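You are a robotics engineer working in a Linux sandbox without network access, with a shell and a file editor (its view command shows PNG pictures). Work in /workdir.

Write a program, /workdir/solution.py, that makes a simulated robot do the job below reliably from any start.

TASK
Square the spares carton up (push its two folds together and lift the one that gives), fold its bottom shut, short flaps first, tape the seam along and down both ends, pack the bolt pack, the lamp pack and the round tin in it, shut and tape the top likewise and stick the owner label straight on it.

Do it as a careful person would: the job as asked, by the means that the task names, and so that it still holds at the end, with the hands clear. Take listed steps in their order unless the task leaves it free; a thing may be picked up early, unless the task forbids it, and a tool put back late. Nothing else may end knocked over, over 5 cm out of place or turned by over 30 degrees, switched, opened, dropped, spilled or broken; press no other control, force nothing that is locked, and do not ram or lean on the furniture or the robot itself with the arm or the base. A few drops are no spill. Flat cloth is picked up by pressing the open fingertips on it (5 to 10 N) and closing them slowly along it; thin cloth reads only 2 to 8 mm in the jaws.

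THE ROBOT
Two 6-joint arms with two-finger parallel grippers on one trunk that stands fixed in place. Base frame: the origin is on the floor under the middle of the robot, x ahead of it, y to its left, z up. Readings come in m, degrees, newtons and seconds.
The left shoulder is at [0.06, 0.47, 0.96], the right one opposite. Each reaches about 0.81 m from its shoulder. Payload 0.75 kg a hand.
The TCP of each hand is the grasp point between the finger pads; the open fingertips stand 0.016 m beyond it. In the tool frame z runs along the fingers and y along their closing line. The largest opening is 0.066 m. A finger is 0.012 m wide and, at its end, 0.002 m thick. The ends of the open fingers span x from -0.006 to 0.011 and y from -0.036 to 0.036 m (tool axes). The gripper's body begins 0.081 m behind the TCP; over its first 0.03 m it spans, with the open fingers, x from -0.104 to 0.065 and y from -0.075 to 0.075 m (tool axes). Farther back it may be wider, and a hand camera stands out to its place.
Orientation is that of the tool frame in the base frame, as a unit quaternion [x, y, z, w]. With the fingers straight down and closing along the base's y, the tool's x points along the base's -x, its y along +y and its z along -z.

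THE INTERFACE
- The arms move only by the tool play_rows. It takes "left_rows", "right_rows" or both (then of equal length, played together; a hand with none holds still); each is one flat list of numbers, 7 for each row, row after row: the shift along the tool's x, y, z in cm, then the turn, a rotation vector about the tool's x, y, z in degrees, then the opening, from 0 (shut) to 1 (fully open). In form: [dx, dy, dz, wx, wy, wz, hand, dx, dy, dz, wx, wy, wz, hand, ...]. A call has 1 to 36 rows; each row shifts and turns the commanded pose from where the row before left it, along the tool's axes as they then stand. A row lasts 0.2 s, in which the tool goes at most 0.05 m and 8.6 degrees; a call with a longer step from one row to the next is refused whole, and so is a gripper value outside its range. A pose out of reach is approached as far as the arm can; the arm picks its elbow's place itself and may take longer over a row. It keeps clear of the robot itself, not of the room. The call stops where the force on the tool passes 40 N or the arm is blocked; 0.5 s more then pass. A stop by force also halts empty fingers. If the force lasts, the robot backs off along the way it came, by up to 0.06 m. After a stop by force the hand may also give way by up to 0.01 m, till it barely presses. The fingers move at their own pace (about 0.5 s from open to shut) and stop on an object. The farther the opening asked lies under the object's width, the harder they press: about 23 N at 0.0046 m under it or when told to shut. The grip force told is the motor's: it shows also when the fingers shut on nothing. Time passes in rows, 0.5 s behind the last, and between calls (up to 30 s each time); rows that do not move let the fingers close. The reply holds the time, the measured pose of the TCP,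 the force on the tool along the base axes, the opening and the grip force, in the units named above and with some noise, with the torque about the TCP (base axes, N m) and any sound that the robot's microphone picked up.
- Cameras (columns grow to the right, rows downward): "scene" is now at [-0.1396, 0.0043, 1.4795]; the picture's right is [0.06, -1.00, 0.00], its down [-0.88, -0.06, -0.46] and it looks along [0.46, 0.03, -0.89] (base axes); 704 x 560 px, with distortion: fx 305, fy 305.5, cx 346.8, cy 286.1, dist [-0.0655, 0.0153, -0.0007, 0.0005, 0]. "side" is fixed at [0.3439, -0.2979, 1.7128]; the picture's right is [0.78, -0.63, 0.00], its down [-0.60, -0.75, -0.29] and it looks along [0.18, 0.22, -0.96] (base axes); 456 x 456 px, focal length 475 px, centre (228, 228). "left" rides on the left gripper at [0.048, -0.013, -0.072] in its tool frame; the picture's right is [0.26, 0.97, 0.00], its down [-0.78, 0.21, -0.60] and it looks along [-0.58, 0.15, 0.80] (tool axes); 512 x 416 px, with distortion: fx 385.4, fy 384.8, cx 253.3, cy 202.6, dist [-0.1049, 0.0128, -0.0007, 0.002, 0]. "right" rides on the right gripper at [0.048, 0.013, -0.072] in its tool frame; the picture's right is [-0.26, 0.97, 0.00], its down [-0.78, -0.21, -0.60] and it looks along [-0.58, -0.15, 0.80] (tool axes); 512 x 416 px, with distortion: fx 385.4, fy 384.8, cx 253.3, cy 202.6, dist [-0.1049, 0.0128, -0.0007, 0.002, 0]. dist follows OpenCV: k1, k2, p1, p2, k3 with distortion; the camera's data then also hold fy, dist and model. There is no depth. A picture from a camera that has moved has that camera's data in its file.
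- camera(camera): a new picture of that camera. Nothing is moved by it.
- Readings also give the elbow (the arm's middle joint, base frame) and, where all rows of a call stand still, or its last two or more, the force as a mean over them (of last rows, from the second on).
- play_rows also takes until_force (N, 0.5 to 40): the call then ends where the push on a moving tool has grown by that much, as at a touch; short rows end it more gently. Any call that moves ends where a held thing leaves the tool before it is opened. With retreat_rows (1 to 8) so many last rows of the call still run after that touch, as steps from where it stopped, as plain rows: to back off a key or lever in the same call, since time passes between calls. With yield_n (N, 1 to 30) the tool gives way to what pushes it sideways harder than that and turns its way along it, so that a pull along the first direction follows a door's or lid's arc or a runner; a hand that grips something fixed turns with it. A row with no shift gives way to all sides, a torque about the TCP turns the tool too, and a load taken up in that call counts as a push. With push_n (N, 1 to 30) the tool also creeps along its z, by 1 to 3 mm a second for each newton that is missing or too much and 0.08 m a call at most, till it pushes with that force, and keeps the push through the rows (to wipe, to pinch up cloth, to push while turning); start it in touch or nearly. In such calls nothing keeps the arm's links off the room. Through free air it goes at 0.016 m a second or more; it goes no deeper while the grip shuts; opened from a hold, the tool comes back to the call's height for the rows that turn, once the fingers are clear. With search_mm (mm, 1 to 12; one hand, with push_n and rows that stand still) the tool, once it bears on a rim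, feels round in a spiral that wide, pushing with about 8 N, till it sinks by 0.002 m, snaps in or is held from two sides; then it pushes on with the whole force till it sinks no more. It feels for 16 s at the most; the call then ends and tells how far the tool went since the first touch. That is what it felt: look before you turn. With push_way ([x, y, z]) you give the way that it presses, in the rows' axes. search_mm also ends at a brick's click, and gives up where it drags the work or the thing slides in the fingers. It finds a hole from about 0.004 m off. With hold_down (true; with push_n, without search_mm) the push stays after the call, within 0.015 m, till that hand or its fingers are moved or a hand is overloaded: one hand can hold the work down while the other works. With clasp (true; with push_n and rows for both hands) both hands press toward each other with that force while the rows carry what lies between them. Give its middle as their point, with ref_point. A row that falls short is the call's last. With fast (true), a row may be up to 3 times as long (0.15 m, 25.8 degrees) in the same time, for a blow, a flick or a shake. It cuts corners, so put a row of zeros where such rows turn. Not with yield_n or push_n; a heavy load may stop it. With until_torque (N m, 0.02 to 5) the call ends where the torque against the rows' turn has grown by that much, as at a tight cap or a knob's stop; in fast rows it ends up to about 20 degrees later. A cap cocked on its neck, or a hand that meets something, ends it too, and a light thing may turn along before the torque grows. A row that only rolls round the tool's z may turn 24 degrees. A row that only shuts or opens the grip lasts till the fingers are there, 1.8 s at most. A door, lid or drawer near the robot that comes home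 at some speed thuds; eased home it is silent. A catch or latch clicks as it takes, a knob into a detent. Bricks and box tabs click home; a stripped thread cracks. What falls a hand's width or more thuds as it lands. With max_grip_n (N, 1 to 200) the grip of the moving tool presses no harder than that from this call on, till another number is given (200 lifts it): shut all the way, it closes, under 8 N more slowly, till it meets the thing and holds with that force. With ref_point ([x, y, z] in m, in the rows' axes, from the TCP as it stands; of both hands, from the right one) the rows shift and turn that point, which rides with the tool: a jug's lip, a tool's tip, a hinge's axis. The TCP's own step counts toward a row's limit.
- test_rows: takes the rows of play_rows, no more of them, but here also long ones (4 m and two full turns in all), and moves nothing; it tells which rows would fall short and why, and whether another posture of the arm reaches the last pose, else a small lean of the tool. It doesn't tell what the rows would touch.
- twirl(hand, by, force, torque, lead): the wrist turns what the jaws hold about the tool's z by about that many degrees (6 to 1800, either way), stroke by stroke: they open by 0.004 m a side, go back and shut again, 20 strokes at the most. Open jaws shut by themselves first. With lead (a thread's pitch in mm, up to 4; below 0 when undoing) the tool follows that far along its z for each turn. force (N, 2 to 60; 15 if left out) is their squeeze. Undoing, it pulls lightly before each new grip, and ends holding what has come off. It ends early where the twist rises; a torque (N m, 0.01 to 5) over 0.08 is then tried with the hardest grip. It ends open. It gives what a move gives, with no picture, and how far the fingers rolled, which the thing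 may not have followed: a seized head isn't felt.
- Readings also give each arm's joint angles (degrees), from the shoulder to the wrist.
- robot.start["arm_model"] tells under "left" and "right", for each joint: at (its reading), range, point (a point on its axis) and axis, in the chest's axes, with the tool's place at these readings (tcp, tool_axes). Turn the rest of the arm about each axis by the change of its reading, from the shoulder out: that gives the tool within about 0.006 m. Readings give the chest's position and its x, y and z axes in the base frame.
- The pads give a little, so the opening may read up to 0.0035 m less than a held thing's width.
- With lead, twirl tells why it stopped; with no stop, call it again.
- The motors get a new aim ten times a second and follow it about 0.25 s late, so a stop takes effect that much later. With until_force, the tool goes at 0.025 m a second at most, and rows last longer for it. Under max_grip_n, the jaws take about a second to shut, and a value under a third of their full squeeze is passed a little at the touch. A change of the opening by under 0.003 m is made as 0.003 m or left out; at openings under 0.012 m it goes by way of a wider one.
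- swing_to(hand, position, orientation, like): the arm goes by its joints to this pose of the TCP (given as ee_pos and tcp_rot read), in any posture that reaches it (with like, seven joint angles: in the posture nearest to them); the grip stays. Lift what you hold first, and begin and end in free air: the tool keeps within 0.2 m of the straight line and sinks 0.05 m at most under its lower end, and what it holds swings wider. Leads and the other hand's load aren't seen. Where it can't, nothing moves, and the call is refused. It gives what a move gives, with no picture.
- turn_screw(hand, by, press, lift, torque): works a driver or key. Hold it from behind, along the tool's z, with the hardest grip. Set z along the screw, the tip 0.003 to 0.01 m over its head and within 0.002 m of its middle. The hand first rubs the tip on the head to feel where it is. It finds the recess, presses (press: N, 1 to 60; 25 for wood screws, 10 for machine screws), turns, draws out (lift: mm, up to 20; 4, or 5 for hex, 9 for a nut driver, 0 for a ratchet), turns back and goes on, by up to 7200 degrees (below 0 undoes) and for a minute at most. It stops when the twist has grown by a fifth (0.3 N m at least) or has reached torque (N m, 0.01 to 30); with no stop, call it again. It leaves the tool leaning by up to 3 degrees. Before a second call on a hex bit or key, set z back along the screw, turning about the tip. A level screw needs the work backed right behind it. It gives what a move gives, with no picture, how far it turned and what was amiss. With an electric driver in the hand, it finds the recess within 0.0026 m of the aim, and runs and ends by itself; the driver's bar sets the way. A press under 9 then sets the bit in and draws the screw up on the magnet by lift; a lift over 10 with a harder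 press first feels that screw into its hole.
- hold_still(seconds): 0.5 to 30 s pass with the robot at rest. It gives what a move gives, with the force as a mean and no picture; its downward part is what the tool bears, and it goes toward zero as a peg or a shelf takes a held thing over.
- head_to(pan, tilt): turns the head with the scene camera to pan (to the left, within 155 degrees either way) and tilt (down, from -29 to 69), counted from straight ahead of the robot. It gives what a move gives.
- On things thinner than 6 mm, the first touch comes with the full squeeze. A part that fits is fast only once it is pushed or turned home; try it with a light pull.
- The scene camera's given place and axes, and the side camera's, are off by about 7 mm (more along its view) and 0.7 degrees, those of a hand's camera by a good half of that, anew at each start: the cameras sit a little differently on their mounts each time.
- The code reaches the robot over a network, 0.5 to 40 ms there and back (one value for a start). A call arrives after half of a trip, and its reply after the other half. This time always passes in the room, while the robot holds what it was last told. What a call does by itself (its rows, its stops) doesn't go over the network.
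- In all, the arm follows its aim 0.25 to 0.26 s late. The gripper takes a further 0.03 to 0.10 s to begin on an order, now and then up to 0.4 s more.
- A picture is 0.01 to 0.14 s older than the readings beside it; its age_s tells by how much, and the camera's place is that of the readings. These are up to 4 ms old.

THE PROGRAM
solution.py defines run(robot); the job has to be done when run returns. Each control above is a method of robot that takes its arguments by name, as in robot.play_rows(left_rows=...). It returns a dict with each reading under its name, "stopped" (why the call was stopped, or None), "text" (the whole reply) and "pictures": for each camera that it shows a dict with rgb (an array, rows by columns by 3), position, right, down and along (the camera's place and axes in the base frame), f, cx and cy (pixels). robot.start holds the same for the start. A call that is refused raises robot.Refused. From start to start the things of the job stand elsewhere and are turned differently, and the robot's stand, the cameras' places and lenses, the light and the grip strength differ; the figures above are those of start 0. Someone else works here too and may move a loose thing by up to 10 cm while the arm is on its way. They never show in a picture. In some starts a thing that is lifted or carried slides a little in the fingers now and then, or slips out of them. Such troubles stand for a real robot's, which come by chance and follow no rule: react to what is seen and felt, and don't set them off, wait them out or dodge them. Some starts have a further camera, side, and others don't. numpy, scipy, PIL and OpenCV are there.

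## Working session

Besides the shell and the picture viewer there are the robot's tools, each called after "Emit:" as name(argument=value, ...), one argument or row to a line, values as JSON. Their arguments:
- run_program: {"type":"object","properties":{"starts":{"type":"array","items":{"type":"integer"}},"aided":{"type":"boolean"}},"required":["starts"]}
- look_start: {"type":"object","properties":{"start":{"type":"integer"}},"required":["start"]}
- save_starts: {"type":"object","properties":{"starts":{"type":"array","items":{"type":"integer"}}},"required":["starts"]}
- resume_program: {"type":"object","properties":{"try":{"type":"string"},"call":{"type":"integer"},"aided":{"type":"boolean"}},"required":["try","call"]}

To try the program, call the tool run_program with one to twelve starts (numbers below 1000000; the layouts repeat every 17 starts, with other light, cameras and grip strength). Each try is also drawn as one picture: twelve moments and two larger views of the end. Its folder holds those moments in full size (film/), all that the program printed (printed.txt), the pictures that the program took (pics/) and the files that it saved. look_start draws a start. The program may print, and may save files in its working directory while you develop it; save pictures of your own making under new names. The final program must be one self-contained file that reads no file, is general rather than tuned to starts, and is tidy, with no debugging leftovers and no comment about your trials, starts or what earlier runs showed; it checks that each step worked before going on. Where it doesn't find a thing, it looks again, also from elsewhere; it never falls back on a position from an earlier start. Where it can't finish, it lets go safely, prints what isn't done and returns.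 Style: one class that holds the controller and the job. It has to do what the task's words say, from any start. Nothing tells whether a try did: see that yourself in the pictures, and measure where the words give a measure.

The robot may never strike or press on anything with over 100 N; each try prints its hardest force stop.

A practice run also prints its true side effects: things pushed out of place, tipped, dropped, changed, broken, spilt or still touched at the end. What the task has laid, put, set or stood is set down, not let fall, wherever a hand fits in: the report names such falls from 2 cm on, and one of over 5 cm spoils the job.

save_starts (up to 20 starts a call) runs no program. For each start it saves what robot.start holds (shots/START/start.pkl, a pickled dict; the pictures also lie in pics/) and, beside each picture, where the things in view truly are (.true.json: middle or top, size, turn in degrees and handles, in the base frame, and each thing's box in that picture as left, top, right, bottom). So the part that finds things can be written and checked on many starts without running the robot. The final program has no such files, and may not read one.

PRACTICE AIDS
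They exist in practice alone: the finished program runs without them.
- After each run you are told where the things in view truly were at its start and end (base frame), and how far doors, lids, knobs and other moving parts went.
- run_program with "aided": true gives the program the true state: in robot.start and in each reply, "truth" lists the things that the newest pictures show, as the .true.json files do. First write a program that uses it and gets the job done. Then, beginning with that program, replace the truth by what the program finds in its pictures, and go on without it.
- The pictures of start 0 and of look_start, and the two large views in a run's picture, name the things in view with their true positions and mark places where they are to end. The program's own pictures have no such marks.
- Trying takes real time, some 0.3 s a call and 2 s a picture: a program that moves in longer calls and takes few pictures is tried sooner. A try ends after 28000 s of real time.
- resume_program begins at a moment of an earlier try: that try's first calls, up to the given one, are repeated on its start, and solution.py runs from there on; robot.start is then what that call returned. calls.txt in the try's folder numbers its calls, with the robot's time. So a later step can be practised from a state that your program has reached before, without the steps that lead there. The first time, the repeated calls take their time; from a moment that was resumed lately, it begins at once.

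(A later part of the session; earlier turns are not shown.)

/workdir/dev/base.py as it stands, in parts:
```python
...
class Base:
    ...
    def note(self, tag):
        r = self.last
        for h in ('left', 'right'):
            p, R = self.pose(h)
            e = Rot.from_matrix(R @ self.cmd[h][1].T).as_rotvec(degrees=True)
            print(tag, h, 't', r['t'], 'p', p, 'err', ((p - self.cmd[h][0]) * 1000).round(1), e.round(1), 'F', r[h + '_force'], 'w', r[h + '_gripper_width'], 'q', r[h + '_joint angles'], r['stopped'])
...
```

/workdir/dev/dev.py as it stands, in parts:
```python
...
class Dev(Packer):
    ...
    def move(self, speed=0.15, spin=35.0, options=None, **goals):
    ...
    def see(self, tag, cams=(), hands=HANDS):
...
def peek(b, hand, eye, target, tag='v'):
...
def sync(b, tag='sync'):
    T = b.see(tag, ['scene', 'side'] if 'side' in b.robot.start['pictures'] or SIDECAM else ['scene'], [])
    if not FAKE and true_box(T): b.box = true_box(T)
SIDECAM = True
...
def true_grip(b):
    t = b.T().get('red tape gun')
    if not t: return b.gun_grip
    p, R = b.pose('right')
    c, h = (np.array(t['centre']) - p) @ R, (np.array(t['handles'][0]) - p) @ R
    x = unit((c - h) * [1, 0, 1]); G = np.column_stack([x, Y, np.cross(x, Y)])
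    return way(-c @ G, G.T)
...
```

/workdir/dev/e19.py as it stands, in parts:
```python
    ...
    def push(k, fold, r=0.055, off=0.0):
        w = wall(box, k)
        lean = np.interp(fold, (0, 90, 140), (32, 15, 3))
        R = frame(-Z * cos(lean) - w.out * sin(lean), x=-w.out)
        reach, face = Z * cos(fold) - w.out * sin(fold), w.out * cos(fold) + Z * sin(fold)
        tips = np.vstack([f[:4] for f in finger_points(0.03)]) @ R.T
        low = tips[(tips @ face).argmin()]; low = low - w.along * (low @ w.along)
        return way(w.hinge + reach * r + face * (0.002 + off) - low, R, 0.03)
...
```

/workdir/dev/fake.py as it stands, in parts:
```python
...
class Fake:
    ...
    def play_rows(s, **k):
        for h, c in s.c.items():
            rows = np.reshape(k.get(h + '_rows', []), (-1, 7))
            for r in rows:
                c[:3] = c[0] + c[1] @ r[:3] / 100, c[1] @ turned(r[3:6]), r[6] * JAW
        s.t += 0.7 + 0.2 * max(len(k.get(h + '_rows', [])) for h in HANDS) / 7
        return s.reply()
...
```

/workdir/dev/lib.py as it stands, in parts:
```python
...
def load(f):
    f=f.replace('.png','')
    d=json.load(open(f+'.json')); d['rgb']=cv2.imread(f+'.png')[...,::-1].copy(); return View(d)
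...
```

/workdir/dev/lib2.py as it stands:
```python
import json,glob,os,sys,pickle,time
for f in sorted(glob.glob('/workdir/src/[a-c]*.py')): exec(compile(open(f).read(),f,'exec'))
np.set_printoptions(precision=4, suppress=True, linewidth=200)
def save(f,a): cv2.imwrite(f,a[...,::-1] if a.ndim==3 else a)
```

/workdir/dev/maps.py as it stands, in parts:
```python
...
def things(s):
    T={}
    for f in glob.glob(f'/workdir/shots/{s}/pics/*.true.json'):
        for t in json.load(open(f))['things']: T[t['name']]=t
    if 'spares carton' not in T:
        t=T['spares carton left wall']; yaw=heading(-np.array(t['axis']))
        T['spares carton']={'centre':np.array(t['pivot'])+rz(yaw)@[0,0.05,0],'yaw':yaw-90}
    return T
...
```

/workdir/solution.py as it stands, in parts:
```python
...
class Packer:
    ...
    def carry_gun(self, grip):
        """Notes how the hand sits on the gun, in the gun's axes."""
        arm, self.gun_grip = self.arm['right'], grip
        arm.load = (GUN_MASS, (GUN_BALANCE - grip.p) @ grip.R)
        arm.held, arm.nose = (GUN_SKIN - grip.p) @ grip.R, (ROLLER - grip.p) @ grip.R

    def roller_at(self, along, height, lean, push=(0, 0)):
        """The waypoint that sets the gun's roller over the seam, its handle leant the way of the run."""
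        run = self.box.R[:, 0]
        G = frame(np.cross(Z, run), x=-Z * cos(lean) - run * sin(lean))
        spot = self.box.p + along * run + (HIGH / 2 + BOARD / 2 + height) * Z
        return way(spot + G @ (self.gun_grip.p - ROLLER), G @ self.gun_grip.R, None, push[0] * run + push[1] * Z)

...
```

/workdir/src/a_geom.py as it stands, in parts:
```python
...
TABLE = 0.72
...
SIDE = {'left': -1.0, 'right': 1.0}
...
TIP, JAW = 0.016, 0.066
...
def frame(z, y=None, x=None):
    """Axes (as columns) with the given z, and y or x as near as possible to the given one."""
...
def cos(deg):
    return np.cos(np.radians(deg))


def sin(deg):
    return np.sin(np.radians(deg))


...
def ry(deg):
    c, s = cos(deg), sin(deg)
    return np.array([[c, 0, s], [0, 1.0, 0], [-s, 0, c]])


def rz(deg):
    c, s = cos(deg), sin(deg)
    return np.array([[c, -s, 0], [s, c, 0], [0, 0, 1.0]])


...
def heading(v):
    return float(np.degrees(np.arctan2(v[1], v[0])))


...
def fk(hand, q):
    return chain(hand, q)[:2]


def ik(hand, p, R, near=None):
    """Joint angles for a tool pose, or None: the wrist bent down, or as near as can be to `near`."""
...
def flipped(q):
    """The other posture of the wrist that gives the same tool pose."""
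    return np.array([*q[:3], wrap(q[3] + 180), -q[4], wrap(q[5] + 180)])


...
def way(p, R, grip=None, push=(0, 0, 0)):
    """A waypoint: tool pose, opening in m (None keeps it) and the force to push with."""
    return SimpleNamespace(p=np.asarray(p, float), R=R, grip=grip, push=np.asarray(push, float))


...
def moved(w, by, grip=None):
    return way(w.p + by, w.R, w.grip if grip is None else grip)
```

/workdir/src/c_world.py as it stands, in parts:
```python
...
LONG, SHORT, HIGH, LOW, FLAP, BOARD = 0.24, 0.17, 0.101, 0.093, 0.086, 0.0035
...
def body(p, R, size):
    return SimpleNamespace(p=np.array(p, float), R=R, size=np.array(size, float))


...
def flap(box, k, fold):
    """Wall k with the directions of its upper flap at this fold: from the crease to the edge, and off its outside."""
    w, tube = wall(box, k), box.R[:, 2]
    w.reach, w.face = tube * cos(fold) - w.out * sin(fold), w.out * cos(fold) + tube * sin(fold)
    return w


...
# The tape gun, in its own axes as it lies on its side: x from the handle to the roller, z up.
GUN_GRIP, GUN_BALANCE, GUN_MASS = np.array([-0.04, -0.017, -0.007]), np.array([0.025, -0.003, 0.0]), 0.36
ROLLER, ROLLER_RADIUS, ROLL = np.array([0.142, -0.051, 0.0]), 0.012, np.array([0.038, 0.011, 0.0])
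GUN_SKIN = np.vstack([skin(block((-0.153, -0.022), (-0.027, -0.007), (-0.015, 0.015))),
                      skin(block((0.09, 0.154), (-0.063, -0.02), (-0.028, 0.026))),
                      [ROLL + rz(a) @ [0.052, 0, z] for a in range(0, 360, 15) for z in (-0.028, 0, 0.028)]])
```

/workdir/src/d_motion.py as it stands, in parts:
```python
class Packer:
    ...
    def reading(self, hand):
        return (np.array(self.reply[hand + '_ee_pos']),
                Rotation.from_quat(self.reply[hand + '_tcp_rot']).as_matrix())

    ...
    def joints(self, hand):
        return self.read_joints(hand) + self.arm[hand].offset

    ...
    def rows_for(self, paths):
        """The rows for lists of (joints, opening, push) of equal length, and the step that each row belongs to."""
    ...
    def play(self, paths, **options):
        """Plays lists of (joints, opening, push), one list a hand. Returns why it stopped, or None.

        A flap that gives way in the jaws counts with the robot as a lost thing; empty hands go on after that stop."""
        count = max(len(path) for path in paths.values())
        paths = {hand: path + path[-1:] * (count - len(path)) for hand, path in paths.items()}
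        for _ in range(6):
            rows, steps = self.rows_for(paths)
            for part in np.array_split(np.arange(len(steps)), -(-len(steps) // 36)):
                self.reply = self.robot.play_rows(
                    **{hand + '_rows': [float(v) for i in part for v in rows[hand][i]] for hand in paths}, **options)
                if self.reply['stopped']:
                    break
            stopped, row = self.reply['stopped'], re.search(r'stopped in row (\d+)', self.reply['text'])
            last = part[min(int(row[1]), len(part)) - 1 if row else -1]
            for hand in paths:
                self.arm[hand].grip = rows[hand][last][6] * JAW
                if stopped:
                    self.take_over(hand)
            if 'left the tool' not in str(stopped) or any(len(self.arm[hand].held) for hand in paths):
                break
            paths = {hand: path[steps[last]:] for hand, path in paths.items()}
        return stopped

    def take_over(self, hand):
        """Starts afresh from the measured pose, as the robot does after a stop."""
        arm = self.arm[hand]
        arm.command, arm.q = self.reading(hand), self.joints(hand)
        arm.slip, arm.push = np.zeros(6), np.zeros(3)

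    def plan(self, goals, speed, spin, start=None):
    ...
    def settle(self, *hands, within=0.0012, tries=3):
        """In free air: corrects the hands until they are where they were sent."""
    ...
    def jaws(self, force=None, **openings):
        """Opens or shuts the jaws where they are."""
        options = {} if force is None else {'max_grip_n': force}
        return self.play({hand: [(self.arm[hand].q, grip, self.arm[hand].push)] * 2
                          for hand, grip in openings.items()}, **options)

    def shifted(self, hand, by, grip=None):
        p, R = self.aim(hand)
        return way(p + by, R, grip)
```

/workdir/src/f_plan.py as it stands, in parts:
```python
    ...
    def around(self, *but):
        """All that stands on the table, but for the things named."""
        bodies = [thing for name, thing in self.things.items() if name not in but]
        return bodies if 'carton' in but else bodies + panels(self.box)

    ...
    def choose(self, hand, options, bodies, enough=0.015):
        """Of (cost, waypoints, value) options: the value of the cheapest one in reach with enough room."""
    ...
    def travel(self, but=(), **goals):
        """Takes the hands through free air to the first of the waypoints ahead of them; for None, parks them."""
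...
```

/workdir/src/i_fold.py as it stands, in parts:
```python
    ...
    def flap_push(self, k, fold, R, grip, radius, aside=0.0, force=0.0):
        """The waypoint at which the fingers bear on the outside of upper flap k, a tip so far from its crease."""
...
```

Emit:
resume_program(
  try="040_start1",
  call=124,
  aided=true,
)

```text
start 1: the program ran to its end; ended at 221 s after 19 calls; force stops 1, the hardest at 40 N; side effects: spares carton back bottom is still touched; spares tape gun is still touched; picture: runs/042_start1/film.png
truly, at the start (base frame, m): spares carton middle [0.445, 0.05, 0.722], turned -90.0 degrees; bolt pack middle [0.424, 0.384, 0.737], turned -80.0 degrees; spares carton inside top [0.4, 0.05, 0.808], turned -90.0 degrees; lamp pack middle [0.333, -0.32, 0.74], turned -93.0 degrees; round tin middle [0.318, 0.305, 0.735], turned -167.0 degrees; owner label middle [0.485, 0.265, 0.795], turned -90.0 degrees; spares carton back bottom flap middle [0.351, -0.12, 0.732], turned to 0.0 degrees (shut 90.0, open 0.0); label feeder middle [0.511, 0.265, 0.757], turned -90.0 degrees; spares carton left bottom flap middle [0.355, 0.085, 0.729], turned to 0.0 degrees (shut 90.0, open 0.0); spares carton left wall middle [0.445, 0.085, 0.729], turned to 2.0 degrees (shut 90.0, open 0.0); spares carton front bottom flap middle [0.351, 0.05, 0.722], turned to 0.0 degrees (shut 90.0, open 0.0); spares carton back wall middle [0.445, -0.12, 0.732], turned to 178.0 degrees (shut 90.0, open 0.0); spares carton left top flap middle [0.535, 0.085, 0.729], turned to 0.0 degrees (shut 90.0, open 0.0); spares carton front top flap middle [0.539, 0.05, 0.722], turned to 0.0 degrees (shut 90.0, open 0.0); spares carton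 back top flap middle [0.539, -0.12, 0.732], turned to 0.0 degrees (shut 90.0, open 0.0)
truly, at the end (base frame, m): spares carton middle [0.416, -0.126, 0.856], turned -25.0 degrees; bolt pack middle [0.424, 0.384, 0.737], turned -80.0 degrees; spares carton inside top [0.453, -0.047, 0.901], turned -25.0 degrees; lamp pack middle [0.333, -0.32, 0.74], turned -93.0 degrees; round tin middle [0.318, 0.305, 0.735], turned -167.0 degrees; owner label middle [0.485, 0.265, 0.795], turned -90.0 degrees; spares carton back bottom flap middle [0.471, -0.008, 0.907], turned to 90.3 degrees (shut 90.0, open 0.0); red tape gun middle [0.522, -0.076, 1.035], turned 161.0 degrees; spares carton back wall middle [0.489, 0.032, 0.857], turned to 90.2 degrees (shut 90.0, open 0.0); spares carton left bottom flap middle [0.381, -0.014, 0.898], turned to 96.8 degrees (shut 90.0, open 0.0); spares carton front bottom flap middle [0.434, -0.087, 0.907], turned to 90.3 degrees (shut 90.0, open 0.0); spares carton left wall middle [0.342, 0.004, 0.857], turned to 89.8 degrees (shut 90.0, open 0.0); spares carton right wall middle [0.563, -0.098, 0.857], turned to 89.8 degrees (shut 90.0, open 0.0); spares carton left top flap middle [0.341, 0.005, 0.767], turned to -1.3 degrees (shut 90.0, open 0.0); spares carton right top flap middle [0.564, -0.098, 0.767], turned to -1.2 degrees (shut 90.0, open 0.0); spares carton front top flap middle [0.418, -0.123, 0.763], turned to 3.9 degrees (shut 90.0, open 0.0)
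truly, parts that move: spares carton back bottom flap turns from 90 (shut) to 0 (open) degrees: 0 at the start, 0 to 90.3 on the way, 90.3 at the end; spares carton left bottom flap turns from 90 (shut) to 0 (open) degrees: 0 at the start, 0 to 96.8 on the way, 96.8 at the end; spares carton left wall turns from 90 (shut) to 0 (open) degrees: 2 at the start, 2 to 89.9 on the way, 89.8 at the end; spares carton front bottom flap turns from 90 (shut) to 0 (open) degrees: 0 at the start, 0 to 90.3 on the way, 90.3 at the end; spares carton back wall turns from 90 (shut) to 0 (open) degrees: 178 at the start, 90.1 to 178 on the way, 90.2 at the end; spares carton left top flap turns from 90 (shut) to 0 (open) degrees: 0 at the start, -1.3 to 0 on the way, -1.3 at the end; spares carton front top flap turns from 90 (shut) to 0 (open) degrees: 0 at the start, 0 to 6.4 on the way, 3.9 at the end; spares carton back top flap turns from 90 (shut) to 0 (open) degrees: 0 at the start, 0 to 0 on the way, 0 at the end
1 856] h156 r-0 t0 s90 bb90 fb90 ft6 lb97 rb90
    roller [-142.    5.  -57.] grip [-34. -16.  -1.] tilt 26 []
#127 up L[411 -36 927]e[2 0 1]F[1 1 26]w55 R[508 -72 1084]e[-10 9 19]F[10 5 -6]w22 | C[451 -51 856] h156 r-0 t0 s90 bb90 fb90 ft6 lb97 rb90
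    roller [-123.  -11.    8.] grip [-33. -15.  -1.] tilt 26 []
#130 over L[411 -36 927]e[2 0 1]F[-1 2 25]w55 R[573 -109 1146]e[-1 -2 17]F[-12 -5 -8]w22 | C[451 -51 856] h156 r-0 t0 s90 bb90 fb90 ft6 lb97 rb90
    roller [-139.   -5.   58.] grip [-34. -14.   0.] tilt 26 []
#133 turned L[411 -36 927]e[2 0 1]F[-1 2 27]w55 R[627 -132 1097]e[-1 -1 0]F[-18 -5 -8]w22 | C[451 -51 856] h155 r-0 t0 s90 bb90 fb90 ft6 lb97 rb90
    roller [-123.   -1.   23.] grip [-35. -14.   1.] tilt 26 []
   #134 heard: rip
#136 on L[411 -36 927]e[2 0 1]F[1 1 25]w55 R[619 -122 1078]e[-4 6 -4]F[-9 -3 4]w22 | C[451 -51 856] h156 r-0 t0 s90 bb90 fb90 ft6 lb97 rb90
    roller [-98.  -4.   8.] grip [-36. -12.   0.] tilt 25 []
   #137 heard: rip, rip
#139 mid L[411 -36 927]e[2 0 1]F[0 2 26]w55 R[525 -77 1074]e[-14 13 -7]F[10 5 4]w22 | C[451 -51 856] h155 r-0 t0 s90 bb90 fb90 ft6 lb97 rb90
    roller [12. -2.  6.] grip [-37. -12.  -0.] tilt 25 []
   #140 heard: rip
#140 aside L[467 21 940]e[-4 -10 36]F[-11 7 38]w47 R[521 -75 1073]e[-17 16 -8]F[8 4 4]w22 | C[453 -47 856] h155 r0 t0 s90 bb90 fb90 lb97 rb90
    roller [16. -0.  6.] grip [-36. -12.  -1.] tilt 25 []
   #141 stopped in row 1 (left hand): the force on the tool passed its limit at 40 N
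#143 end L[467 20 941]e[-5 -11 37]F[-3 3 -3]w47 R[521 -74 1074]e[0 0 0]F[2 1 1]w22 | C[453 -47 857] h155 r-0 t0 s90 bb90 fb90 ft4 lb97
    roller [16. -1.  6.] grip [-36. -13.  -1.] tilt 25 []
   from right [ 28.  24.  77.  66.  47. 118.]
    [ 0.3904 -0.0225  1.0909] [ 47.   7.  98.  59.  23. 120.]
    [ 0.353  -0.0054  1.0972] [ 55.   4. 100.  31.  13. 140.]
    [0.3169 0.0112 1.0947] [  64.    3.  103.  -37.   11. -160.]
  File "solution.py", line 1344, in main
    go('corner', arc[:3]); go('corner', arc[3:])
    ~~^^^^^^^^^^^^^^^^^^^
  File "solution.py", line 1328, in go
    b.move(right=ways, speed=speed); gun(b, tag, cams)
    ~~~~~~^^^^^^^^^^^^^^^^^^^^^^^^^
  File "solution.py", line 1245, in move
    return Packer.move(self, speed, spin, options, **goals)
           ~~~~~~~~~~~^^^^^^^^^^^^^^^^^^^^^^^^^^^^^^^^^^^^^
  File "solution.py", line 548, in move
    raise RuntimeError('a pose is out of reach of the ' + ' or '.join(goals) + ' arm')
RuntimeError: a pose is out of reach of the right arm
```

```bash
cd /workdir && head -5 runs/042_start1/printed.txt | cut -c1-150
cat > /tmp/s.py <<'E'
exec(open('/workdir/dev/lib2.py').read())
a,r=0.1235,0.012
P=[(-a-r-0.025,0.04,20),(-a-r-0.02,-0.06,22),(-a-r,-0.06,22),(-a-r,0.02,20),(-a+0.01,r,5),(0,r,5),(a-0.01,r,8),(a+r-0.004,0.006,30),(a+r,-0.01,46),(a+r,-0.06,46),(a+r+0.02,-0.1,44),(a+r+0.04,0.03,20)]
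def test(c,h,tilt,side,top):
    run=rz(h)@X; gR=ry(-tilt)@frame(-Z,side*Y); best=None
    W=[]
    for p0,p1 in zip(P,P[1:]):
        for t in np.linspace(0,1,6)[:-1]:
            s,hh,l=np.array(p0)*(1-t)+np.array(p1)*t
            G=frame(np.cross(Z,run),x=-Z*cos(l)-run*sin(l)); W.append((np.array([*c,top])+s*run+hh*Z+G@(np.array([-0.036,-0.017,0])-ROLLER),G@gR))
    q0=ik('right',*W[0])
    if q0 is None: return '  --  '
    for q in (q0,flipped(q0)):
        Q=[]
        for w in W:
            q=ik('right',*w,q)
            if q is None: return '  --  '
            Q.append(q)
        Q=np.array(Q); m=min(map(margin,Q))
        if np.abs(np.diff(Q,axis=0)).max()>100: m=-9
        if best is None or m>best[0]: best=(m,np.abs(Q[:,4]).min())
    return '%3d/%2d'%best if best[0]>0 else '   .  '
for top in (0.909,0.826):
  for c in ((0.41,-0.05),(0.45,-0.05)):
    for side in (1,-1):
        print('top',top,c,'side',side)
        for h in (125,140,155,170,185):
            print('  ',h,' '.join(test(c,h,t,side,top) for t in (-10,0,10,20,30,40)))
E
timeout 250 python3 /tmp/s.py
```

```text
#126 pressed L[411 -36 927]e[2 0 1]F[-1 3 27]w55 R[545 -98 1027]e[5 -8 2]F[15 3 -5]w22 | C[451 -51 856] h156 r-0 t0 s90 bb90 fb90 ft6 lb97 rb90
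    roller [-142.    5.  -57.] grip [-34. -16.  -1.] tilt 26 []
#127 up L[411 -36 927]e[2 0 1]F[1 1 26]w55 R[508 -72 1084]e[-10 9 19]F[10 5 -6]w22 | C[451 -51 856] h156 r-0 t0 s90 bb90 fb90 ft6 lb97 rb90
    roller [-123.  -11.    8.] grip [-33. -15.  -1.] tilt 26 []
#130 over L[411 -36 927]e[2 0 1]F[-1 2 25]w55 R[573 -109 1146]e[-1 -2 17]F[-12 -5 -8]w22 | C[451 -51 856] h156 r-0 t0 s90 bb90 fb90 ft6 lb97 rb90
top 0.909 (0.41, -0.05) side 1
   125    .     0/26   9/12  16/ 4   8/19   --  
   140    .      .      .      .      .      .  
   155    .      .      .    32/ 2    .      .  
   170   7/54    .      .      .      .      .  
   185  17/68  23/53  18/38   3/21    .     --  
top 0.909 (0.41, -0.05) side -1
   125  21/41  21/26  20/12  16/ 4   9/19   --  
   140  32/45  34/30  35/13    .    32/ 2  28/18
   155  34/47  44/31  47/14  30/ 2  47/16  45/21
   170  25/54  34/37  38/20  41/ 5  40/11  34/26
   185  16/68  23/53  25/38  25/21   9/ 4   --  
top 0.909 (0.45, -0.05) side 1
   125    .      .      .     6/ 3    .     --  
   140    .      .      .      .      .      .  
   155    .      .      .    42/ 2    .      .  
   170  15/55   4/39    .      .      .      .  
   185   --     --     --     --     --     --  
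top 0.909 (0.45, -0.05) side -1
   125  20/40  20/24  19/ 9  16/ 3   8/16   --  
   140  31/44  33/28  34/12   0/ 4  32/ 4  28/20
   155  33/47  38/31  42/14  39/ 2  44/18  40/25
   170  22/55  28/39  32/22  32/ 5  27/ 8   0/22
   185   --     --     --     --     --     --  
top 0.826 (0.41, -0.05) side 1
   125    .      .     2/27   8/14   3/ 6   --  
   140    .      .      .      .      .      .  
   155    .      .      .      .      .      .  
   170   7/68    .      .      .      .      .  
   185   8/76  15/65  14/49   0/32    .    22/ 0
top 0.826 (0.41, -0.05) side -1
   125  10/57  11/42  10/27   8/14   3/ 6   --  
   140  19/57  22/43  24/27  24/12  14/ 0  21/ 6
   155  23/62  29/47  33/30  35/13  21/ 3  36/ 9
   170  12/68  22/54  30/37  35/20  37/ 4  36/12
   185   5/76  14/65  20/49  24/32  24/16  22/ 0
top 0.826 (0.45, -0.05) side 1
   125    .      .      .     1/11   2/ 5   --  
   140    .      .      .      .      .      .  
   155    .      .      .      .      .      .  
   170  13/67   3/54    .      .      .      .  
   185    .     6/67  11/52  11/36   --     --  
top 0.826 (0.45, -0.05) side -1
   125   9/54  10/39  10/24   7/11   2/ 5   --  
   140  19/55  21/41  23/26  24/10    .    20/ 7
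   155  23/60  28/46  33/29  35/13  35/ 3  36/14
   170  13/67  19/54  24/38  29/21  29/ 5  27/10
   185    .     6/67  11/52  11/36   --     --  
```

```bash
cd /workdir
timeout 60 python3 - <<'E'
import pickle
s=pickle.load(open('shots/1/start.pkl','rb'))
m=s['arm_model']['right']
print([(j['range']) for j in m['joints']] if 'joints' in m else str(m)[:1500])
E
```

```text
{'at': [61.05, 19.37, 0.0, 67.33, 0.03, 94.61, 60.67], 'range': [[-175.0, 175.0], [-104.0, 70.0], [0.0, 0.0], [2.0, 178.0], [-175.0, 175.0], [-105.0, 126.0], [-175.0, 175.0]], 'point': [[0.06, -0.47, -0.0481], [0.06, -0.47, 0.0], [0.06, -0.47, 0.0], [0.1354, -0.3338, 0.2633], [0.232, -0.159, 0.2748], [0.2803, -0.0717, 0.2805], [0.2791, -0.0738, 0.1758]], 'axis': [[0.0, 0.0, 1.0], [-0.8751, 0.484, 0.0], [0.0, 0.0, 0.0], [-0.8751, 0.484, 0.0], [0.4832, 0.8736, 0.0575], [-0.8751, 0.484, 0.0004], [-0.0115, -0.0199, -0.9997]], 'slides': [False, False, False, False, False, False, False], 'tcp': [0.2781, -0.0756, 0.0808], 'tool_axes': [[-0.9999, -0.0058, 0.0108], [-0.006, 0.9998, -0.0198], [-0.0107, -0.0198, -0.9997]]}
```

```bash
cd /workdir && cat > src/j_tape.py <<'E'

    # ----------------------------------------------------------------- taping

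    def gun_ways(self, grips):
        """The waypoints that reach the lying gun and raise it head down, and which of the grips they use."""
        gun, options = self.things['gun'], []
        for (k, grip), swivel in itertools.product(enumerate(grips), range(-16, 17, 2)):
            G = rz(swivel) @ gun.R
            hold = way(gun.p + gun.R @ grip.p, G @ grip.R, 0.05)
            ways = [moved(hold, 0.08 * Z), hold]
            for pitch in (12, 24, 36, 48):
                spot = hold.p - G[:, 0] * max(0, hold.p[0] - 0.47) * pitch / 48
                spot[2] = TABLE - 0.004 - ((GUN_SKIN - grip.p) @ ry(pitch)[2]).min()
                ways.append(way(spot, G @ ry(pitch) @ grip.R, 0.0))
            ways.append(way(ways[-1].p + 0.06 * Z, rz(-20) @ G @ ry(65) @ grip.R, 0.0))
            options.append((1e-4 * abs(swivel) + 1e-3 * k, ways, (ways, grip)))
        return self.choose('right', options, self.around('gun'))

    def carry_gun(self, grip):
        """Notes how the hand sits on the gun, in the gun's axes."""
        arm, self.gun_grip = self.arm['right'], grip
        arm.load = (GUN_MASS, (GUN_BALANCE - grip.p) @ grip.R)
        arm.held, arm.nose = (GUN_SKIN - grip.p) @ grip.R, (ROLLER - grip.p) @ grip.R

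    def take_gun(self):
        ways, grip = self.gun_ways([way(GUN_GRIP, ry(-tilt) @ frame(-Z, -Y)) for tilt in (0, 6, 12, 20)])
        self.travel(right=ways)
        self.settle('right')
        self.move(right=ways[1], speed=0.08)
        self.jaws(right=0.0)
        self.note('gripped')
        self.carry_gun(grip)
        self.move(right=ways[2:], speed=0.08)

    def put_gun_back(self):
        ways, _ = self.gun_ways([self.gun_grip])
        self.travel(but=('gun',), right=ways[:1:-1])
        self.move(right=ways[-2:1:-1] + [moved(ways[1], 0, 0.0)], speed=0.08)
        self.unload('right')
        self.jaws(right=0.05)
        self.move(right=ways[0])

    def roller_at(self, along, height, lean, push=(0, 0)):
        """The waypoint that sets the gun's roller over the seam, its handle leant the way of the run."""
        run = self.box.R[:, 0]
        G = frame(np.cross(Z, run), x=-Z * cos(lean) - run * sin(lean))
        spot = self.box.p + along * run + (HIGH / 2 + BOARD / 2 + height) * Z
        return way(spot + G @ (self.gun_grip.p - ROLLER), G @ self.gun_grip.R, None, push[0] * run + push[1] * Z)

    def tape_seam(self):
        """Rolls the tape up the far end, along the seam and down the near end, and cuts it there."""
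        at, end, r = self.roller_at, LONG / 2 + BOARD, ROLLER_RADIUS

        def beside():
            return [at(-end - r - 0.025, 0.04, 12), at(-end - r - 0.015, -0.058, 10)]

        self.travel(but=('gun',), right=beside())
        self.see_gun_in_hand()
        self.move(right=beside(), speed=0.1)
        self.settle('right')
        self.note('beside')
        self.move(speed=0.03, right=at(-end - r, -0.058, 10, (4, 0)))
        self.note('pressed')
        self.move(speed=0.04, right=at(-end - r, -0.012, 16, (4, 0)))
        self.note('up')
        self.move(speed=0.04, right=[at(-end - r + 0.003, 0.006, 14, (2, 0)), at(-end - 0.002, r + 0.003, 8),
                                     at(-end + 0.008, r, 2, (0, -3)), at(-end + 0.02, r, 0, (0, -7))])
        self.note('on', ['left'])
        self.move(speed=0.05, right=at(-0.03, r, 0, (0, -7)))
        self.note('mid', ['left'])
        w = flap(self.box, 3, -42)
        rest = self.flap_push(3, 90, frame(w.along * sin(-20) - w.reach * cos(-20), y=w.face), 0.0, 0.03, 0.02)
        self.move(speed=0.08, left=[self.shifted('left', 0.015 * Z), moved(rest, 0.015 * Z), rest,
                                    way(rest.p, rest.R, push=-12 * Z)])
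        self.note('aside')
        self.move(speed=0.05, right=at(end - 0.012, r, 4, (0, -7)))
        self.note('end')
        self.move(speed=0.04, spin=20, right=[
            at(end - 0.005 + (r + 0.005) * sin(k), (r + 0.005) * cos(k) - 0.005, 6 + k * 0.47, (-3 * sin(k), -5 * cos(k)))
            for k in range(15, 91, 15)])
        self.note('corner')
        self.move(speed=0.04, right=at(end + r, -0.062, 49, (-4, 0)))
        self.note('down', ['scene'])
        self.move(speed=0.04, right=at(end + r + 0.016, -0.1, 44))
        self.note('cut', ['scene'])
        self.move(speed=0.08, right=[at(end + r + 0.05, -0.1, 36), at(end + r + 0.05, 0.04, 20)])
E
cat >> src/d_motion.py <<'E'

    def unload(self, hand):
        arm = self.arm[hand]
        arm.load, arm.held, arm.nose = (0.0, np.zeros(3)), np.zeros((0, 3)), np.zeros(3)
E
cat >> dev/dev.py <<'E'
def _note(self, tag, cams=()):
    if cams is None: print(tag)
    elif self.arm['right'].load[0] == GUN_MASS: gun(self, tag, cams)
    else: self.see(tag, cams)
Dev.note = _note
def _gih(self):
    gun(self, 'in hand', ['right']); self.carry_gun(true_grip(self))
if not hasattr(Packer, 'see_gun_in_hand'): Dev.see_gun_in_hand = _gih
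E
sed -i 's/    if not FAKE and true_box(T): b.box = true_box(T)/    if not FAKE and true_box(T):\n        b.box = true_box(T)\n        if b.box.R[2, 2] > 0.99: b.box.R = rz(heading(b.box.R[:, 0]))/' dev/dev.py
cat > dev/e24.py <<'E'
RESUME = ('037_start1', 107)
def main(b):
    sync(b)
    b.take_gun(); b.note('taken', ['right'])
    b.tape_seam()
    b.move(left=b.shifted('left', [0, 0.03, 0.05]))
    b.put_gun_back()
    b.travel(left=None, right=None)
    sync(b)
    peek(b, 'right', [0.68, -0.2, 1.0], b.box.p - 0.12 * b.box.R[:, 0])
    b.travel(right=None)
    sync(b)
QUIET = True
E
./mk dev/e24.py; timeout 200 python3 dev/fake.py | cut -c1-100
```

```text
107 sync,   File "solution.py", line 1390, in main
    b.take_gun(); b.note('taken', ['right'])
    ~~~~~~~~~~^^
  File "solution.py", line 1157, in take_gun
    ways, grip = self.gun_ways([way(GUN_GRIP, ry(-tilt) @ frame(-Z, -Y)) for tilt in (0, 6, 12, 20)]
                 ~~~~~~~~~~~~~^^^^^^^^^^^^^^^^^^^^^^^^^^^^^^^^^^^^^^^^^^^^^^^^^^^^^^^^^^^^^^^^^^^^^^
  File "solution.py", line 1148, in gun_ways
    return self.choose('right', options, self.around('gun'))
           ~~~~~~~~~~~^^^^^^^^^^^^^^^^^^^^^^^^^^^^^^^^^^^^^^
  File "solution.py", line 789, in choose
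    raise RuntimeError(f'the {hand} arm does not reach the work')
RuntimeError: the right arm does not reach the work


robot time 0 cpu 0
least room between the arms [] palm {}
```

```bash
cd /workdir; cat > /tmp/s.py <<'E'
exec(open('/workdir/dev/lib2.py').read())
for gp,yaw in (((0.519,-0.371),10),((0.65,-0.41),5)):
  for sw in (-20,-14,14):
    gun=body((*gp,0.749),rz(yaw),(1,1,1)); grip=way(GUN_GRIP,frame(-Z,-Y))
    G = rz(sw) @ gun.R
    hold = way(gun.p + gun.R @ grip.p, G @ grip.R, 0.05)
    ways = [moved(hold, 0.08 * Z), hold]
    for pitch in (24, 48):
        spot = hold.p - G[:, 0] * max(0, hold.p[0] - 0.47) * pitch / 48
        spot[2] = TABLE - 0.004 - ((GUN_SKIN - grip.p) @ ry(pitch)[2]).min()
        ways.append(way(spot, G @ ry(pitch) @ grip.R, 0.0))
    ways.append(way(ways[-1].p + 0.06 * Z, rz(-20) @ G @ ry(65) @ grip.R, 0.0))
    print(sw,[None if q is None else q[2:].round().astype(int).tolist() for q in (ik('right',w.p,w.R) for w in ways)])
E
timeout 100 python3 /tmp/s.py
```

```text
-20 [[100, 0, 53, -160], [101, 0, 42, -160], [79, 7, 83, -165], [56, 13, 119, -163], [51, 36, 132, -141]]
-14 [[100, 0, 53, -166], [101, 0, 42, -166], [79, 5, 84, -170], [54, 9, 120, -168], [46, 33, 136, -144]]
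14 [[100, 0, 53, 166], [101, 0, 42, 166], [79, -5, 84, 170], [54, -9, 120, 168], [27, 8, 153, -171]]
-20 [[58, 0, 73, -161], [59, 0, 64, -161], [54, 8, 95, -162], [55, 16, 118, -160], [53, 39, 129, -138]]
-14 [[58, 0, 73, -167], [59, 0, 64, -167], [54, 5, 96, -168], [55, 11, 119, -166], [49, 34, 134, -143]]
14 [[58, 0, 73, 165], [59, 0, 64, 165], [54, -6, 95, 166], [55, -12, 119, 164], [25, 0, 154, -180]]
```

```bash
cd /workdir && python3 - <<'E'
s=open('src/j_tape.py').read()
s=s.replace("for pitch in (12, 24, 36, 48):","for pitch, swing in ((12, 5), (24, 15), (36, 30), (48, 48)):")
s=s.replace("ways.append(way(spot, G @ ry(pitch) @ grip.R, 0.0))","ways.append(way(spot, rz(-swing) @ G @ ry(pitch) @ grip.R, 0.0))")
s=s.replace("rz(-20) @ G @ ry(65) @ grip.R","rz(-75) @ G @ ry(70) @ grip.R")
s=s.replace("range(-16, 17, 2)","range(0, -23, -2)")
open('src/j_tape.py','w').write(s)
E
./mk dev/e24.py; timeout 200 python3 dev/fake.py | cut -c1-100
```

```text
107 sync, chose right room 0.0150 cost 0.0014
113 gripped, 114 taken,     roller [-176.  379. -129.] grip [-40. -17.  -7.] tilt 0 []
115 in hand,     roller [-158.   -5.   50.] grip [-40. -17.  -7.] tilt 0 []
119 beside,     roller [-156.   -2.  -51.] grip [-40. -17.  -7.] tilt 0 []
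120 pressed,     roller [-107.  -12.  -40.] grip [-40. -17.  -7.] tilt 0 []
121 up,     roller [-107.  -11.    5.] grip [-40. -17.  -7.] tilt 0 []
122 on,     roller [-102.    5.    5.] grip [-40. -17.  -7.] tilt 0 []
123 mid,     roller [-30.   6.   4.] grip [-40. -17.  -7.] tilt 0 []
124 aside,     roller [-30.   6.   4.] grip [-40. -17.  -7.] tilt 0 []
125 end,     roller [112.   7.   3.] grip [-40. -17.  -7.] tilt 0 []
   from right [  51.    8.  111.  152.   32. -160.]
    [0.335  0.0108 1.1049] [  57.    7.  113.  164.   30. -179.]
    [0.3106 0.0219 1.1008] [ 62.   7. 114. 173.  31. 166.]
    [0.2873 0.0326 1.0929] [  66.    7.  114. -179.   32.  152.]
    [0.2653 0.0426 1.0816] [  70.    9.  115. -172.   34.  139.]
    [0.2453 0.0518 1.0671] [  73.   11.  116. -167.   37.  128.]
    [0.2277 0.0599 1.0498] [  76.   13.  116. -163.   41.  119.]
    self.move(speed=0.04, spin=20, right=[
    ~~~~~~~~~^^^^^^^^^^^^^^^^^^^^^^^^^^^^^
        at(end - 0.005 + (r + 0.005) * sin(k), (r + 0.005) * cos(k) - 0.005, 6 + k * 0.47, (-3 * sin
        ^^^^^^^^^^^^^^^^^^^^^^^^^^^^^^^^^^^^^^^^^^^^^^^^^^^^^^^^^^^^^^^^^^^^^^^^^^^^^^^^^^^^^^^^^^^^
        for k in range(15, 91, 15)])
        ^^^^^^^^^^^^^^^^^^^^^^^^^^^^
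  File "solution.py", line 1299, in move
    return Packer.move(self, speed, spin, options, **goals)
           ~~~~~~~~~~~^^^^^^^^^^^^^^^^^^^^^^^^^^^^^^^^^^^^^
  File "solution.py", line 548, in move
    raise RuntimeError('a pose is out of reach of the ' + ' or '.join(goals) + ' arm')
RuntimeError: a pose is out of reach of the right arm


robot time 35 cpu 1
least room between the arms [(124, 0.002)] palm {}
```

```bash
cd /workdir && python3 - <<'E'
s=open('src/j_tape.py').read()
s=s.replace("self.travel(but=('gun',), right=beside())","self.travel(but=('gun',), right=beside() + [at(-end, r, 0), at(end, r, 4), at(end + r, -0.1, 49)])")
open('src/j_tape.py','w').write(s)
E
./mk dev/e24.py; timeout 200 python3 dev/fake.py | cut -c1-100 | tail -14
```

```text
121 pressed,     roller [-107.  -12.  -40.] grip [-40. -17.  -7.] tilt 0 []
122 up,     roller [-107.  -11.    5.] grip [-40. -17.  -7.] tilt 0 []
123 on,     roller [-102.    5.    5.] grip [-40. -17.  -7.] tilt 0 []
124 mid,     roller [-30.   6.   4.] grip [-40. -17.  -7.] tilt 0 []
125 aside,     roller [-30.   6.   4.] grip [-40. -17.  -7.] tilt 0 []
126 end,     roller [112.   7.   3.] grip [-40. -17.  -7.] tilt 0 []
127 corner,     roller [118.   1.   2.] grip [-40. -17.  -7.] tilt 0 []
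128 down,     roller [116.   3. -56.] grip [-40. -17.  -7.] tilt 0 []
129 cut,     roller [157.  -0. -97.] grip [-40. -17.  -7.] tilt 0 []
chose right room 0.0150 cost 0.0014
137 sync, no view [0.68, -0.2, 1.0]
138 sync, 
robot time 78 cpu 3
least room between the arms [(125, 0.002)] palm {}
```

Emit:
resume_program(
  try="037_start1",
  call=107,
  aided=true,
)

```text
start 1: the program ran to its end; ended at 244 s after 36 calls; force stops 2, the hardest at 43 N; side effects: spares carton front bottom is still touched; picture: runs/043_start1/film.png
truly, at the start (base frame, m): spares carton middle [0.445, 0.05, 0.722], turned -90.0 degrees; bolt pack middle [0.424, 0.384, 0.737], turned -80.0 degrees; spares carton inside top [0.4, 0.05, 0.808], turned -90.0 degrees; lamp pack middle [0.333, -0.32, 0.74], turned -93.0 degrees; round tin middle [0.318, 0.305, 0.735], turned -167.0 degrees; owner label middle [0.485, 0.265, 0.795], turned -90.0 degrees; spares carton back bottom flap middle [0.351, -0.12, 0.732], turned to 0.0 degrees (shut 90.0, open 0.0); label feeder middle [0.511, 0.265, 0.757], turned -90.0 degrees; spares carton left bottom flap middle [0.355, 0.085, 0.729], turned to 0.0 degrees (shut 90.0, open 0.0); spares carton left wall middle [0.445, 0.085, 0.729], turned to 2.0 degrees (shut 90.0, open 0.0); spares carton front bottom flap middle [0.351, 0.05, 0.722], turned to 0.0 degrees (shut 90.0, open 0.0); spares carton back wall middle [0.445, -0.12, 0.732], turned to 178.0 degrees (shut 90.0, open 0.0); spares carton left top flap middle [0.535, 0.085, 0.729], turned to 0.0 degrees (shut 90.0, open 0.0); spares carton front top flap middle [0.539, 0.05, 0.722], turned to 0.0 degrees (shut 90.0, open 0.0); spares carton back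 top flap middle [0.539, -0.12, 0.732], turned to 0.0 degrees (shut 90.0, open 0.0)
truly, at the end (base frame, m): spares carton middle [0.515, -0.197, 0.856], turned -21.0 degrees; bolt pack middle [0.424, 0.384, 0.737], turned -80.0 degrees; spares carton inside top [0.546, -0.116, 0.901], turned -21.0 degrees; lamp pack middle [0.333, -0.32, 0.74], turned -93.0 degrees; round tin middle [0.318, 0.305, 0.735], turned -167.0 degrees; owner label middle [0.485, 0.265, 0.795], turned -90.0 degrees; spares carton left bottom flap middle [0.474, -0.091, 0.898], turned to 96.7 degrees (shut 90.0, open 0.0); spares carton left wall middle [0.435, -0.074, 0.856], turned to 87.7 degrees (shut 90.0, open 0.0); spares carton back bottom flap middle [0.57, -0.069, 0.933], turned to 52.5 degrees (shut 90.0, open 0.0); spares carton front bottom flap middle [0.53, -0.157, 0.911], turned to 84.5 degrees (shut 90.0, open 0.0); spares carton back wall middle [0.582, -0.037, 0.856], turned to 92.3 degrees (shut 90.0, open 0.0); spares carton left top flap middle [0.434, -0.073, 0.767], turned to -1.3 degrees (shut 90.0, open 0.0); spares carton right bottom flap middle [0.623, -0.143, 0.904], turned to 89.6 degrees (shut 90.0, open 0.0); spares carton front top flap middle [0.515, -0.196, 0.763], turned to 1.1 degrees (shut 90.0, open 0.0); spares carton right wall middle [0.663, -0.16, 0.856], turned to 87.7 degrees (shut 90.0, open 0.0); spares carton right top flap middle [0.664, -0.16, 0.767], turned to -1.2 degrees (shut 90.0, open 0.0)
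truly, parts that move: spares carton back bottom flap turns from 90 (shut) to 0 (open) degrees: 0 at the start, 0 to 90.3 on the way, 52.5 at the end; spares carton left bottom flap turns from 90 (shut) to 0 (open) degrees: 0 at the start, 0 to 96.8 on the way, 96.7 at the end; spares carton left wall turns from 90 (shut) to 0 (open) degrees: 2 at the start, 2 to 89.9 on the way, 87.7 at the end; spares carton front bottom flap turns from 90 (shut) to 0 (open) degrees: 0 at the start, 0 to 90.3 on the way, 84.5 at the end; spares carton back wall turns from 90 (shut) to 0 (open) degrees: 178 at the start, 90.1 to 178 on the way, 92.3 at the end; spares carton left top flap turns from 90 (shut) to 0 (open) degrees: 0 at the start, -1.3 to 0 on the way, -1.3 at the end; spares carton front top flap turns from 90 (shut) to 0 (open) degrees: 0 at the start, 0 to 5.9 on the way, 1.1 at the end; spares carton back top flap turns from 90 (shut) to 0 (open) degrees: 0 at the start, -0.1 to 0.6 on the way, 0.6 at the end
```

```bash
cd /workdir && cat > dev/t.sh <<'E'
#!/bin/bash
# compact print of a run's log
cd /workdir; grep -v '^$' $(ls -d runs/$1*|head -1)/printed.txt | python3 -c "
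import sys,re
last={}
for l in sys.stdin:
    l=l.rstrip()
    for k,p in (('L',r' L\[.*?\]w\d+'),('R',r' R\[.*?\]w\d+'),('C',r' \| C.*')):
        m=re.search(p,l)
        if m:
            key=re.sub(r'F\[.*?\]','',m[0]); v=[int(x) for x in re.findall(r'-?\d+',key)]
            if k in last and len(v)==len(last[k]) and max(abs(a-b) for a,b in zip(v,last[k]))<=1: l=l.replace(m[0],'')
            else: last[k]=v
    print(l.replace(' []','')[:220])"
E
chmod +x dev/t.sh; dev/t.sh 043
```

```text
#109 sync | C[451 -50 856] h155 r-0 t0 s90 bb90 fb90 ft6 lb97 rb90
chose right room 0.0150 cost 0.0014
   #114 stopped in row 5 (right hand): the force on the tool passed its limit at 43 N
#115 gripped L[411 -36 930]e[3 0 3]F[-2 2 4]w55 R[499 -391 788]e[2 0 9]F[1 0 -4]w0 | C[452 -50 856] h155 r-0 t0 s90 bb88 fb88 ft6 lb97 rb90
#117 taken R[474 -394 955]e[4 0 20]F[8 -2 -2]w0 | C[452 -50 856] h155 r-0 t0 s90 bb86 fb87 ft6 lb97 rb90
    roller [-178.  112. -221.] grip [-112.   59.  177.] tilt 83
#120 in hand L[412 -37 933]e[3 -1 7]F[0 -1 4]w55 R[589 -111 1164]e[-7 -3 31]F[2 0 3]w0 | C[452 -51 856] h155 r0 t0 s91 bb85 fb85 ft6 lb97 rb90
    roller [-163.   -1.   71.] grip [-40. -17.  -7.] tilt 0
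#124 beside R[593 -107 1035]e[0 0 -1]F[1 0 2]w0
    roller [-151.    1.  -59.] grip [-40. -17.  -7.] tilt 0
#125 pressed R[564 -84 1037]e[-15 17 1]F[10 5 -3]w0
    roller [-107.   -9.  -56.] grip [-40. -17.  -7.] tilt 0
#126 up R[546 -76 1083]e[-15 17 2]F[10 4 -1]w0
    roller [-106.  -10.  -10.] grip [-40. -17.  -7.] tilt 0
#128 on R[579 -101 1086]e[0 0 -16]F[8 2 0]w0
    roller [-105.    6.   -4.] grip [-40. -17.  -7.] tilt 0
#130 mid L[412 -37 935]e[4 -1 8]F[0 0 5]w55 R[513 -69 1081]e[1 1 -22]F[10 5 -1]w0
    roller [-30.   7.  -9.] grip [-40. -17.  -7.] tilt 0
#131 aside L[464 18 946]e[9 -3 22]F[-2 1 3]w0 | C[453 -49 856] h156 r-0 t0 s91 bb54 fb53 lb97 rb88
    roller [-29.   7.  -9.] grip [-40. -17.  -7.] tilt 0
#132 end L[464 19 944]e[9 -3 21]F[-4 3 2]w0 R[372 -5 1085]e[0 1 -20]F[6 6 -2]w0
    roller [114.   8.  -7.] grip [-40. -17.  -7.] tilt 0
#133 corner R[241 56 1055]e[13 -4 5]F[1 1 3]w0 | C[453 -49 856] h156 r-0 t0 s91 bb56 fb53 lb97 rb88
    roller [118.   1.   3.] grip [-40. -17.  -7.] tilt 0
#135 down R[241 56 996]e[15 -4 4]F[1 2 3]w0
    roller [115.   1. -54.] grip [-40. -17.  -7.] tilt 0
#137 cut R[222 63 967]e[-1 1 4]F[0 2 4]w0
    roller [154.  -1. -97.] grip [-40. -17.  -7.] tilt 0
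chose right room 0.0150 cost 0.0014
   #140 right hand out of reach, approached as far as the arm can: row 6 (row 6: the arm can't take that pose from this posture; short by 0.007 m and 1.0 degrees)
   #142 stopped in row 6 (right hand): the force on the tool passed its limit at 40 N
   from right [ 28.  50.  68. -90. -96.  33.]
    [ 0.4826 -0.3947  0.822 ] [  10.   27.  100.    0.   53. -166.]
  File "solution.py", line 1393, in main
    b.put_gun_back()
    ~~~~~~~~~~~~~~^^
  File "solution.py", line 1172, in put_gun_back
    self.move(right=ways[0])
    ~~~~~~~~~^^^^^^^^^^^^^^^
  File "solution.py", line 1299, in move
    return Packer.move(self, speed, spin, options, **goals)
           ~~~~~~~~~~~^^^^^^^^^^^^^^^^^^^^^^^^^^^^^^^^^^^^^
  File "solution.py", line 548, in move
    raise RuntimeError('a pose is out of reach of the ' + ' or '.join(goals) + ' arm')
RuntimeError: a pose is out of reach of the right arm
```

```bash
cd /workdir
timeout 60 python3 - <<'E'
exec(open('dev/lib2.py').read())
S=pickle.load(open('runs/043_start1/states.pkl','rb'))
for n in range(109,116):
    if n in S:
        s=pickle.loads(S[n]); a=s['arm']['right']; print(n, fk('right',a.q)[0], a.q.round(), a.command[0], a.grip)
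print(s['things']['gun'].p, heading(s['things']['gun'].R[:,0]), a.offset)
E
```

```text
109 [ 0.4487 -0.172   0.9685] [  30.   11.  101.   28.   43. -141.] [ 0.4517 -0.1695  0.9871] 0.066
110 [ 0.4825 -0.3935  0.8204] [  10.   27.  100.    0.   53. -166.] [ 0.4927 -0.3892  0.8287] 0.05
111 [ 0.4825 -0.3935  0.8204] [  10.   27.  100.    0.   53. -166.] [ 0.4923 -0.3855  0.8299] 0.05
112 [ 0.4825 -0.3935  0.8204] [  10.   27.  100.    0.   53. -166.] [ 0.493  -0.3867  0.8313] 0.05
113 [ 0.4825 -0.3935  0.8204] [  10.   27.  100.    0.   53. -166.] [ 0.4942 -0.3881  0.8333] 0.05
114 [ 0.4968 -0.3899  0.7779] [  10.   33.  100.    0.   44. -166.] [ 0.5018 -0.3846  0.7809] 0.05
115 [ 0.4968 -0.3899  0.7779] [  10.   33.  100.    0.   44. -166.] [ 0.507  -0.3836  0.7903] 0.0
[ 0.519 -0.371  0.749] 10.0 [-0.2243  0.3132  0.0684 -1.0825  1.2642 -1.2474]
```

```bash
cd /workdir && ls runs/043_start1/film | head -20 | tr '\n' ' '; timeout 60 python3 - <<'E'
exec(open('dev/lib2.py').read())
V=pickle.load(open('runs/043_start1/views.pkl','rb'))
for v in V[:4]: print(v.n,v.camera,v.truth.get('red tape gun'))
E
sed -n '108,118p' runs/043_start1/calls.txt
```

```text
00_181s.png 01_181s.png 02_192s.png 03_192s.png 04_204s.png 05_216s.png 06_228s.png 07_228s.png 08_229s.png 09_229s.png 10_243s.png 11_244s.png 108 scene None
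117 right {'name': 'red tape gun', 'centre': [0.538, -0.361, 0.749], 'size': [0.307, 0.125, 0.058], 'yaw': 6.0, 'tilt': 0, 'foot_top_z': [0.72, 0.778], 'handles': [[0.447, -0.388, 0.749]]}
120 right None
128 left None
108 181.3 s camera
109 181.3 s camera
110 183.4 s play_rows
111 184.1 s play_rows
112 184.8 s play_rows
113 185.5 s play_rows
114 187.2 s play_rows
115 188.1 s play_rows
116 192.3 s play_rows
117 192.3 s camera
118 197.5 s play_rows
```

```bash
cd /workdir && python3 - <<'E'
s=open('src/c_world.py').read()
s=s.replace("np.array([-0.04, -0.017, -0.007])","np.array([-0.053, -0.017, -0.004])")
open('src/c_world.py','w').write(s)
s=open('src/d_motion.py').read()
s=s.replace('''            for hand in paths:
                self.arm[hand].grip = rows[hand][last][6] * JAW
                if stopped:
                    self.take_over(hand)
''','''            for hand in paths:
                self.arm[hand].grip = rows[hand][last][6] * JAW
            if stopped:
                self.take_over(paths)
''')
s=s.replace('''    def take_over(self, hand):
        """Starts afresh from the measured pose, as the robot does after a stop."""
        arm = self.arm[hand]
        arm.command, arm.q = self.reading(hand), self.joints(hand)
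        arm.slip, arm.push = np.zeros(6), np.zeros(3)
''','''    def take_over(self, moving):
        """Starts afresh from the measured poses, as the robot does after a stop; a resting hand presses again."""
        for hand, arm in self.arm.items():
            arm.command = self.reading(hand)
            if hand in moving:
                arm.q, arm.slip, arm.push = self.joints(hand), np.zeros(6), np.zeros(3)
        for hand, arm in self.arm.items():
            if hand not in moving:
                rows, _ = self.rows_for({hand: [(arm.q, arm.grip, arm.push)]})
                self.reply = self.robot.play_rows(**{hand + '_rows': np.ravel(rows[hand]).tolist()})
''')
open('src/d_motion.py','w').write(s)
E
sed -i '/peek(b/d' dev/e24.py; ./mk dev/e24.py; timeout 200 python3 dev/fake.py | cut -c1-100 | tail -3
```

```text
137 sync, 138 sync, 
robot time 78 cpu 3
least room between the arms [(125, 0.002)] palm {}
```

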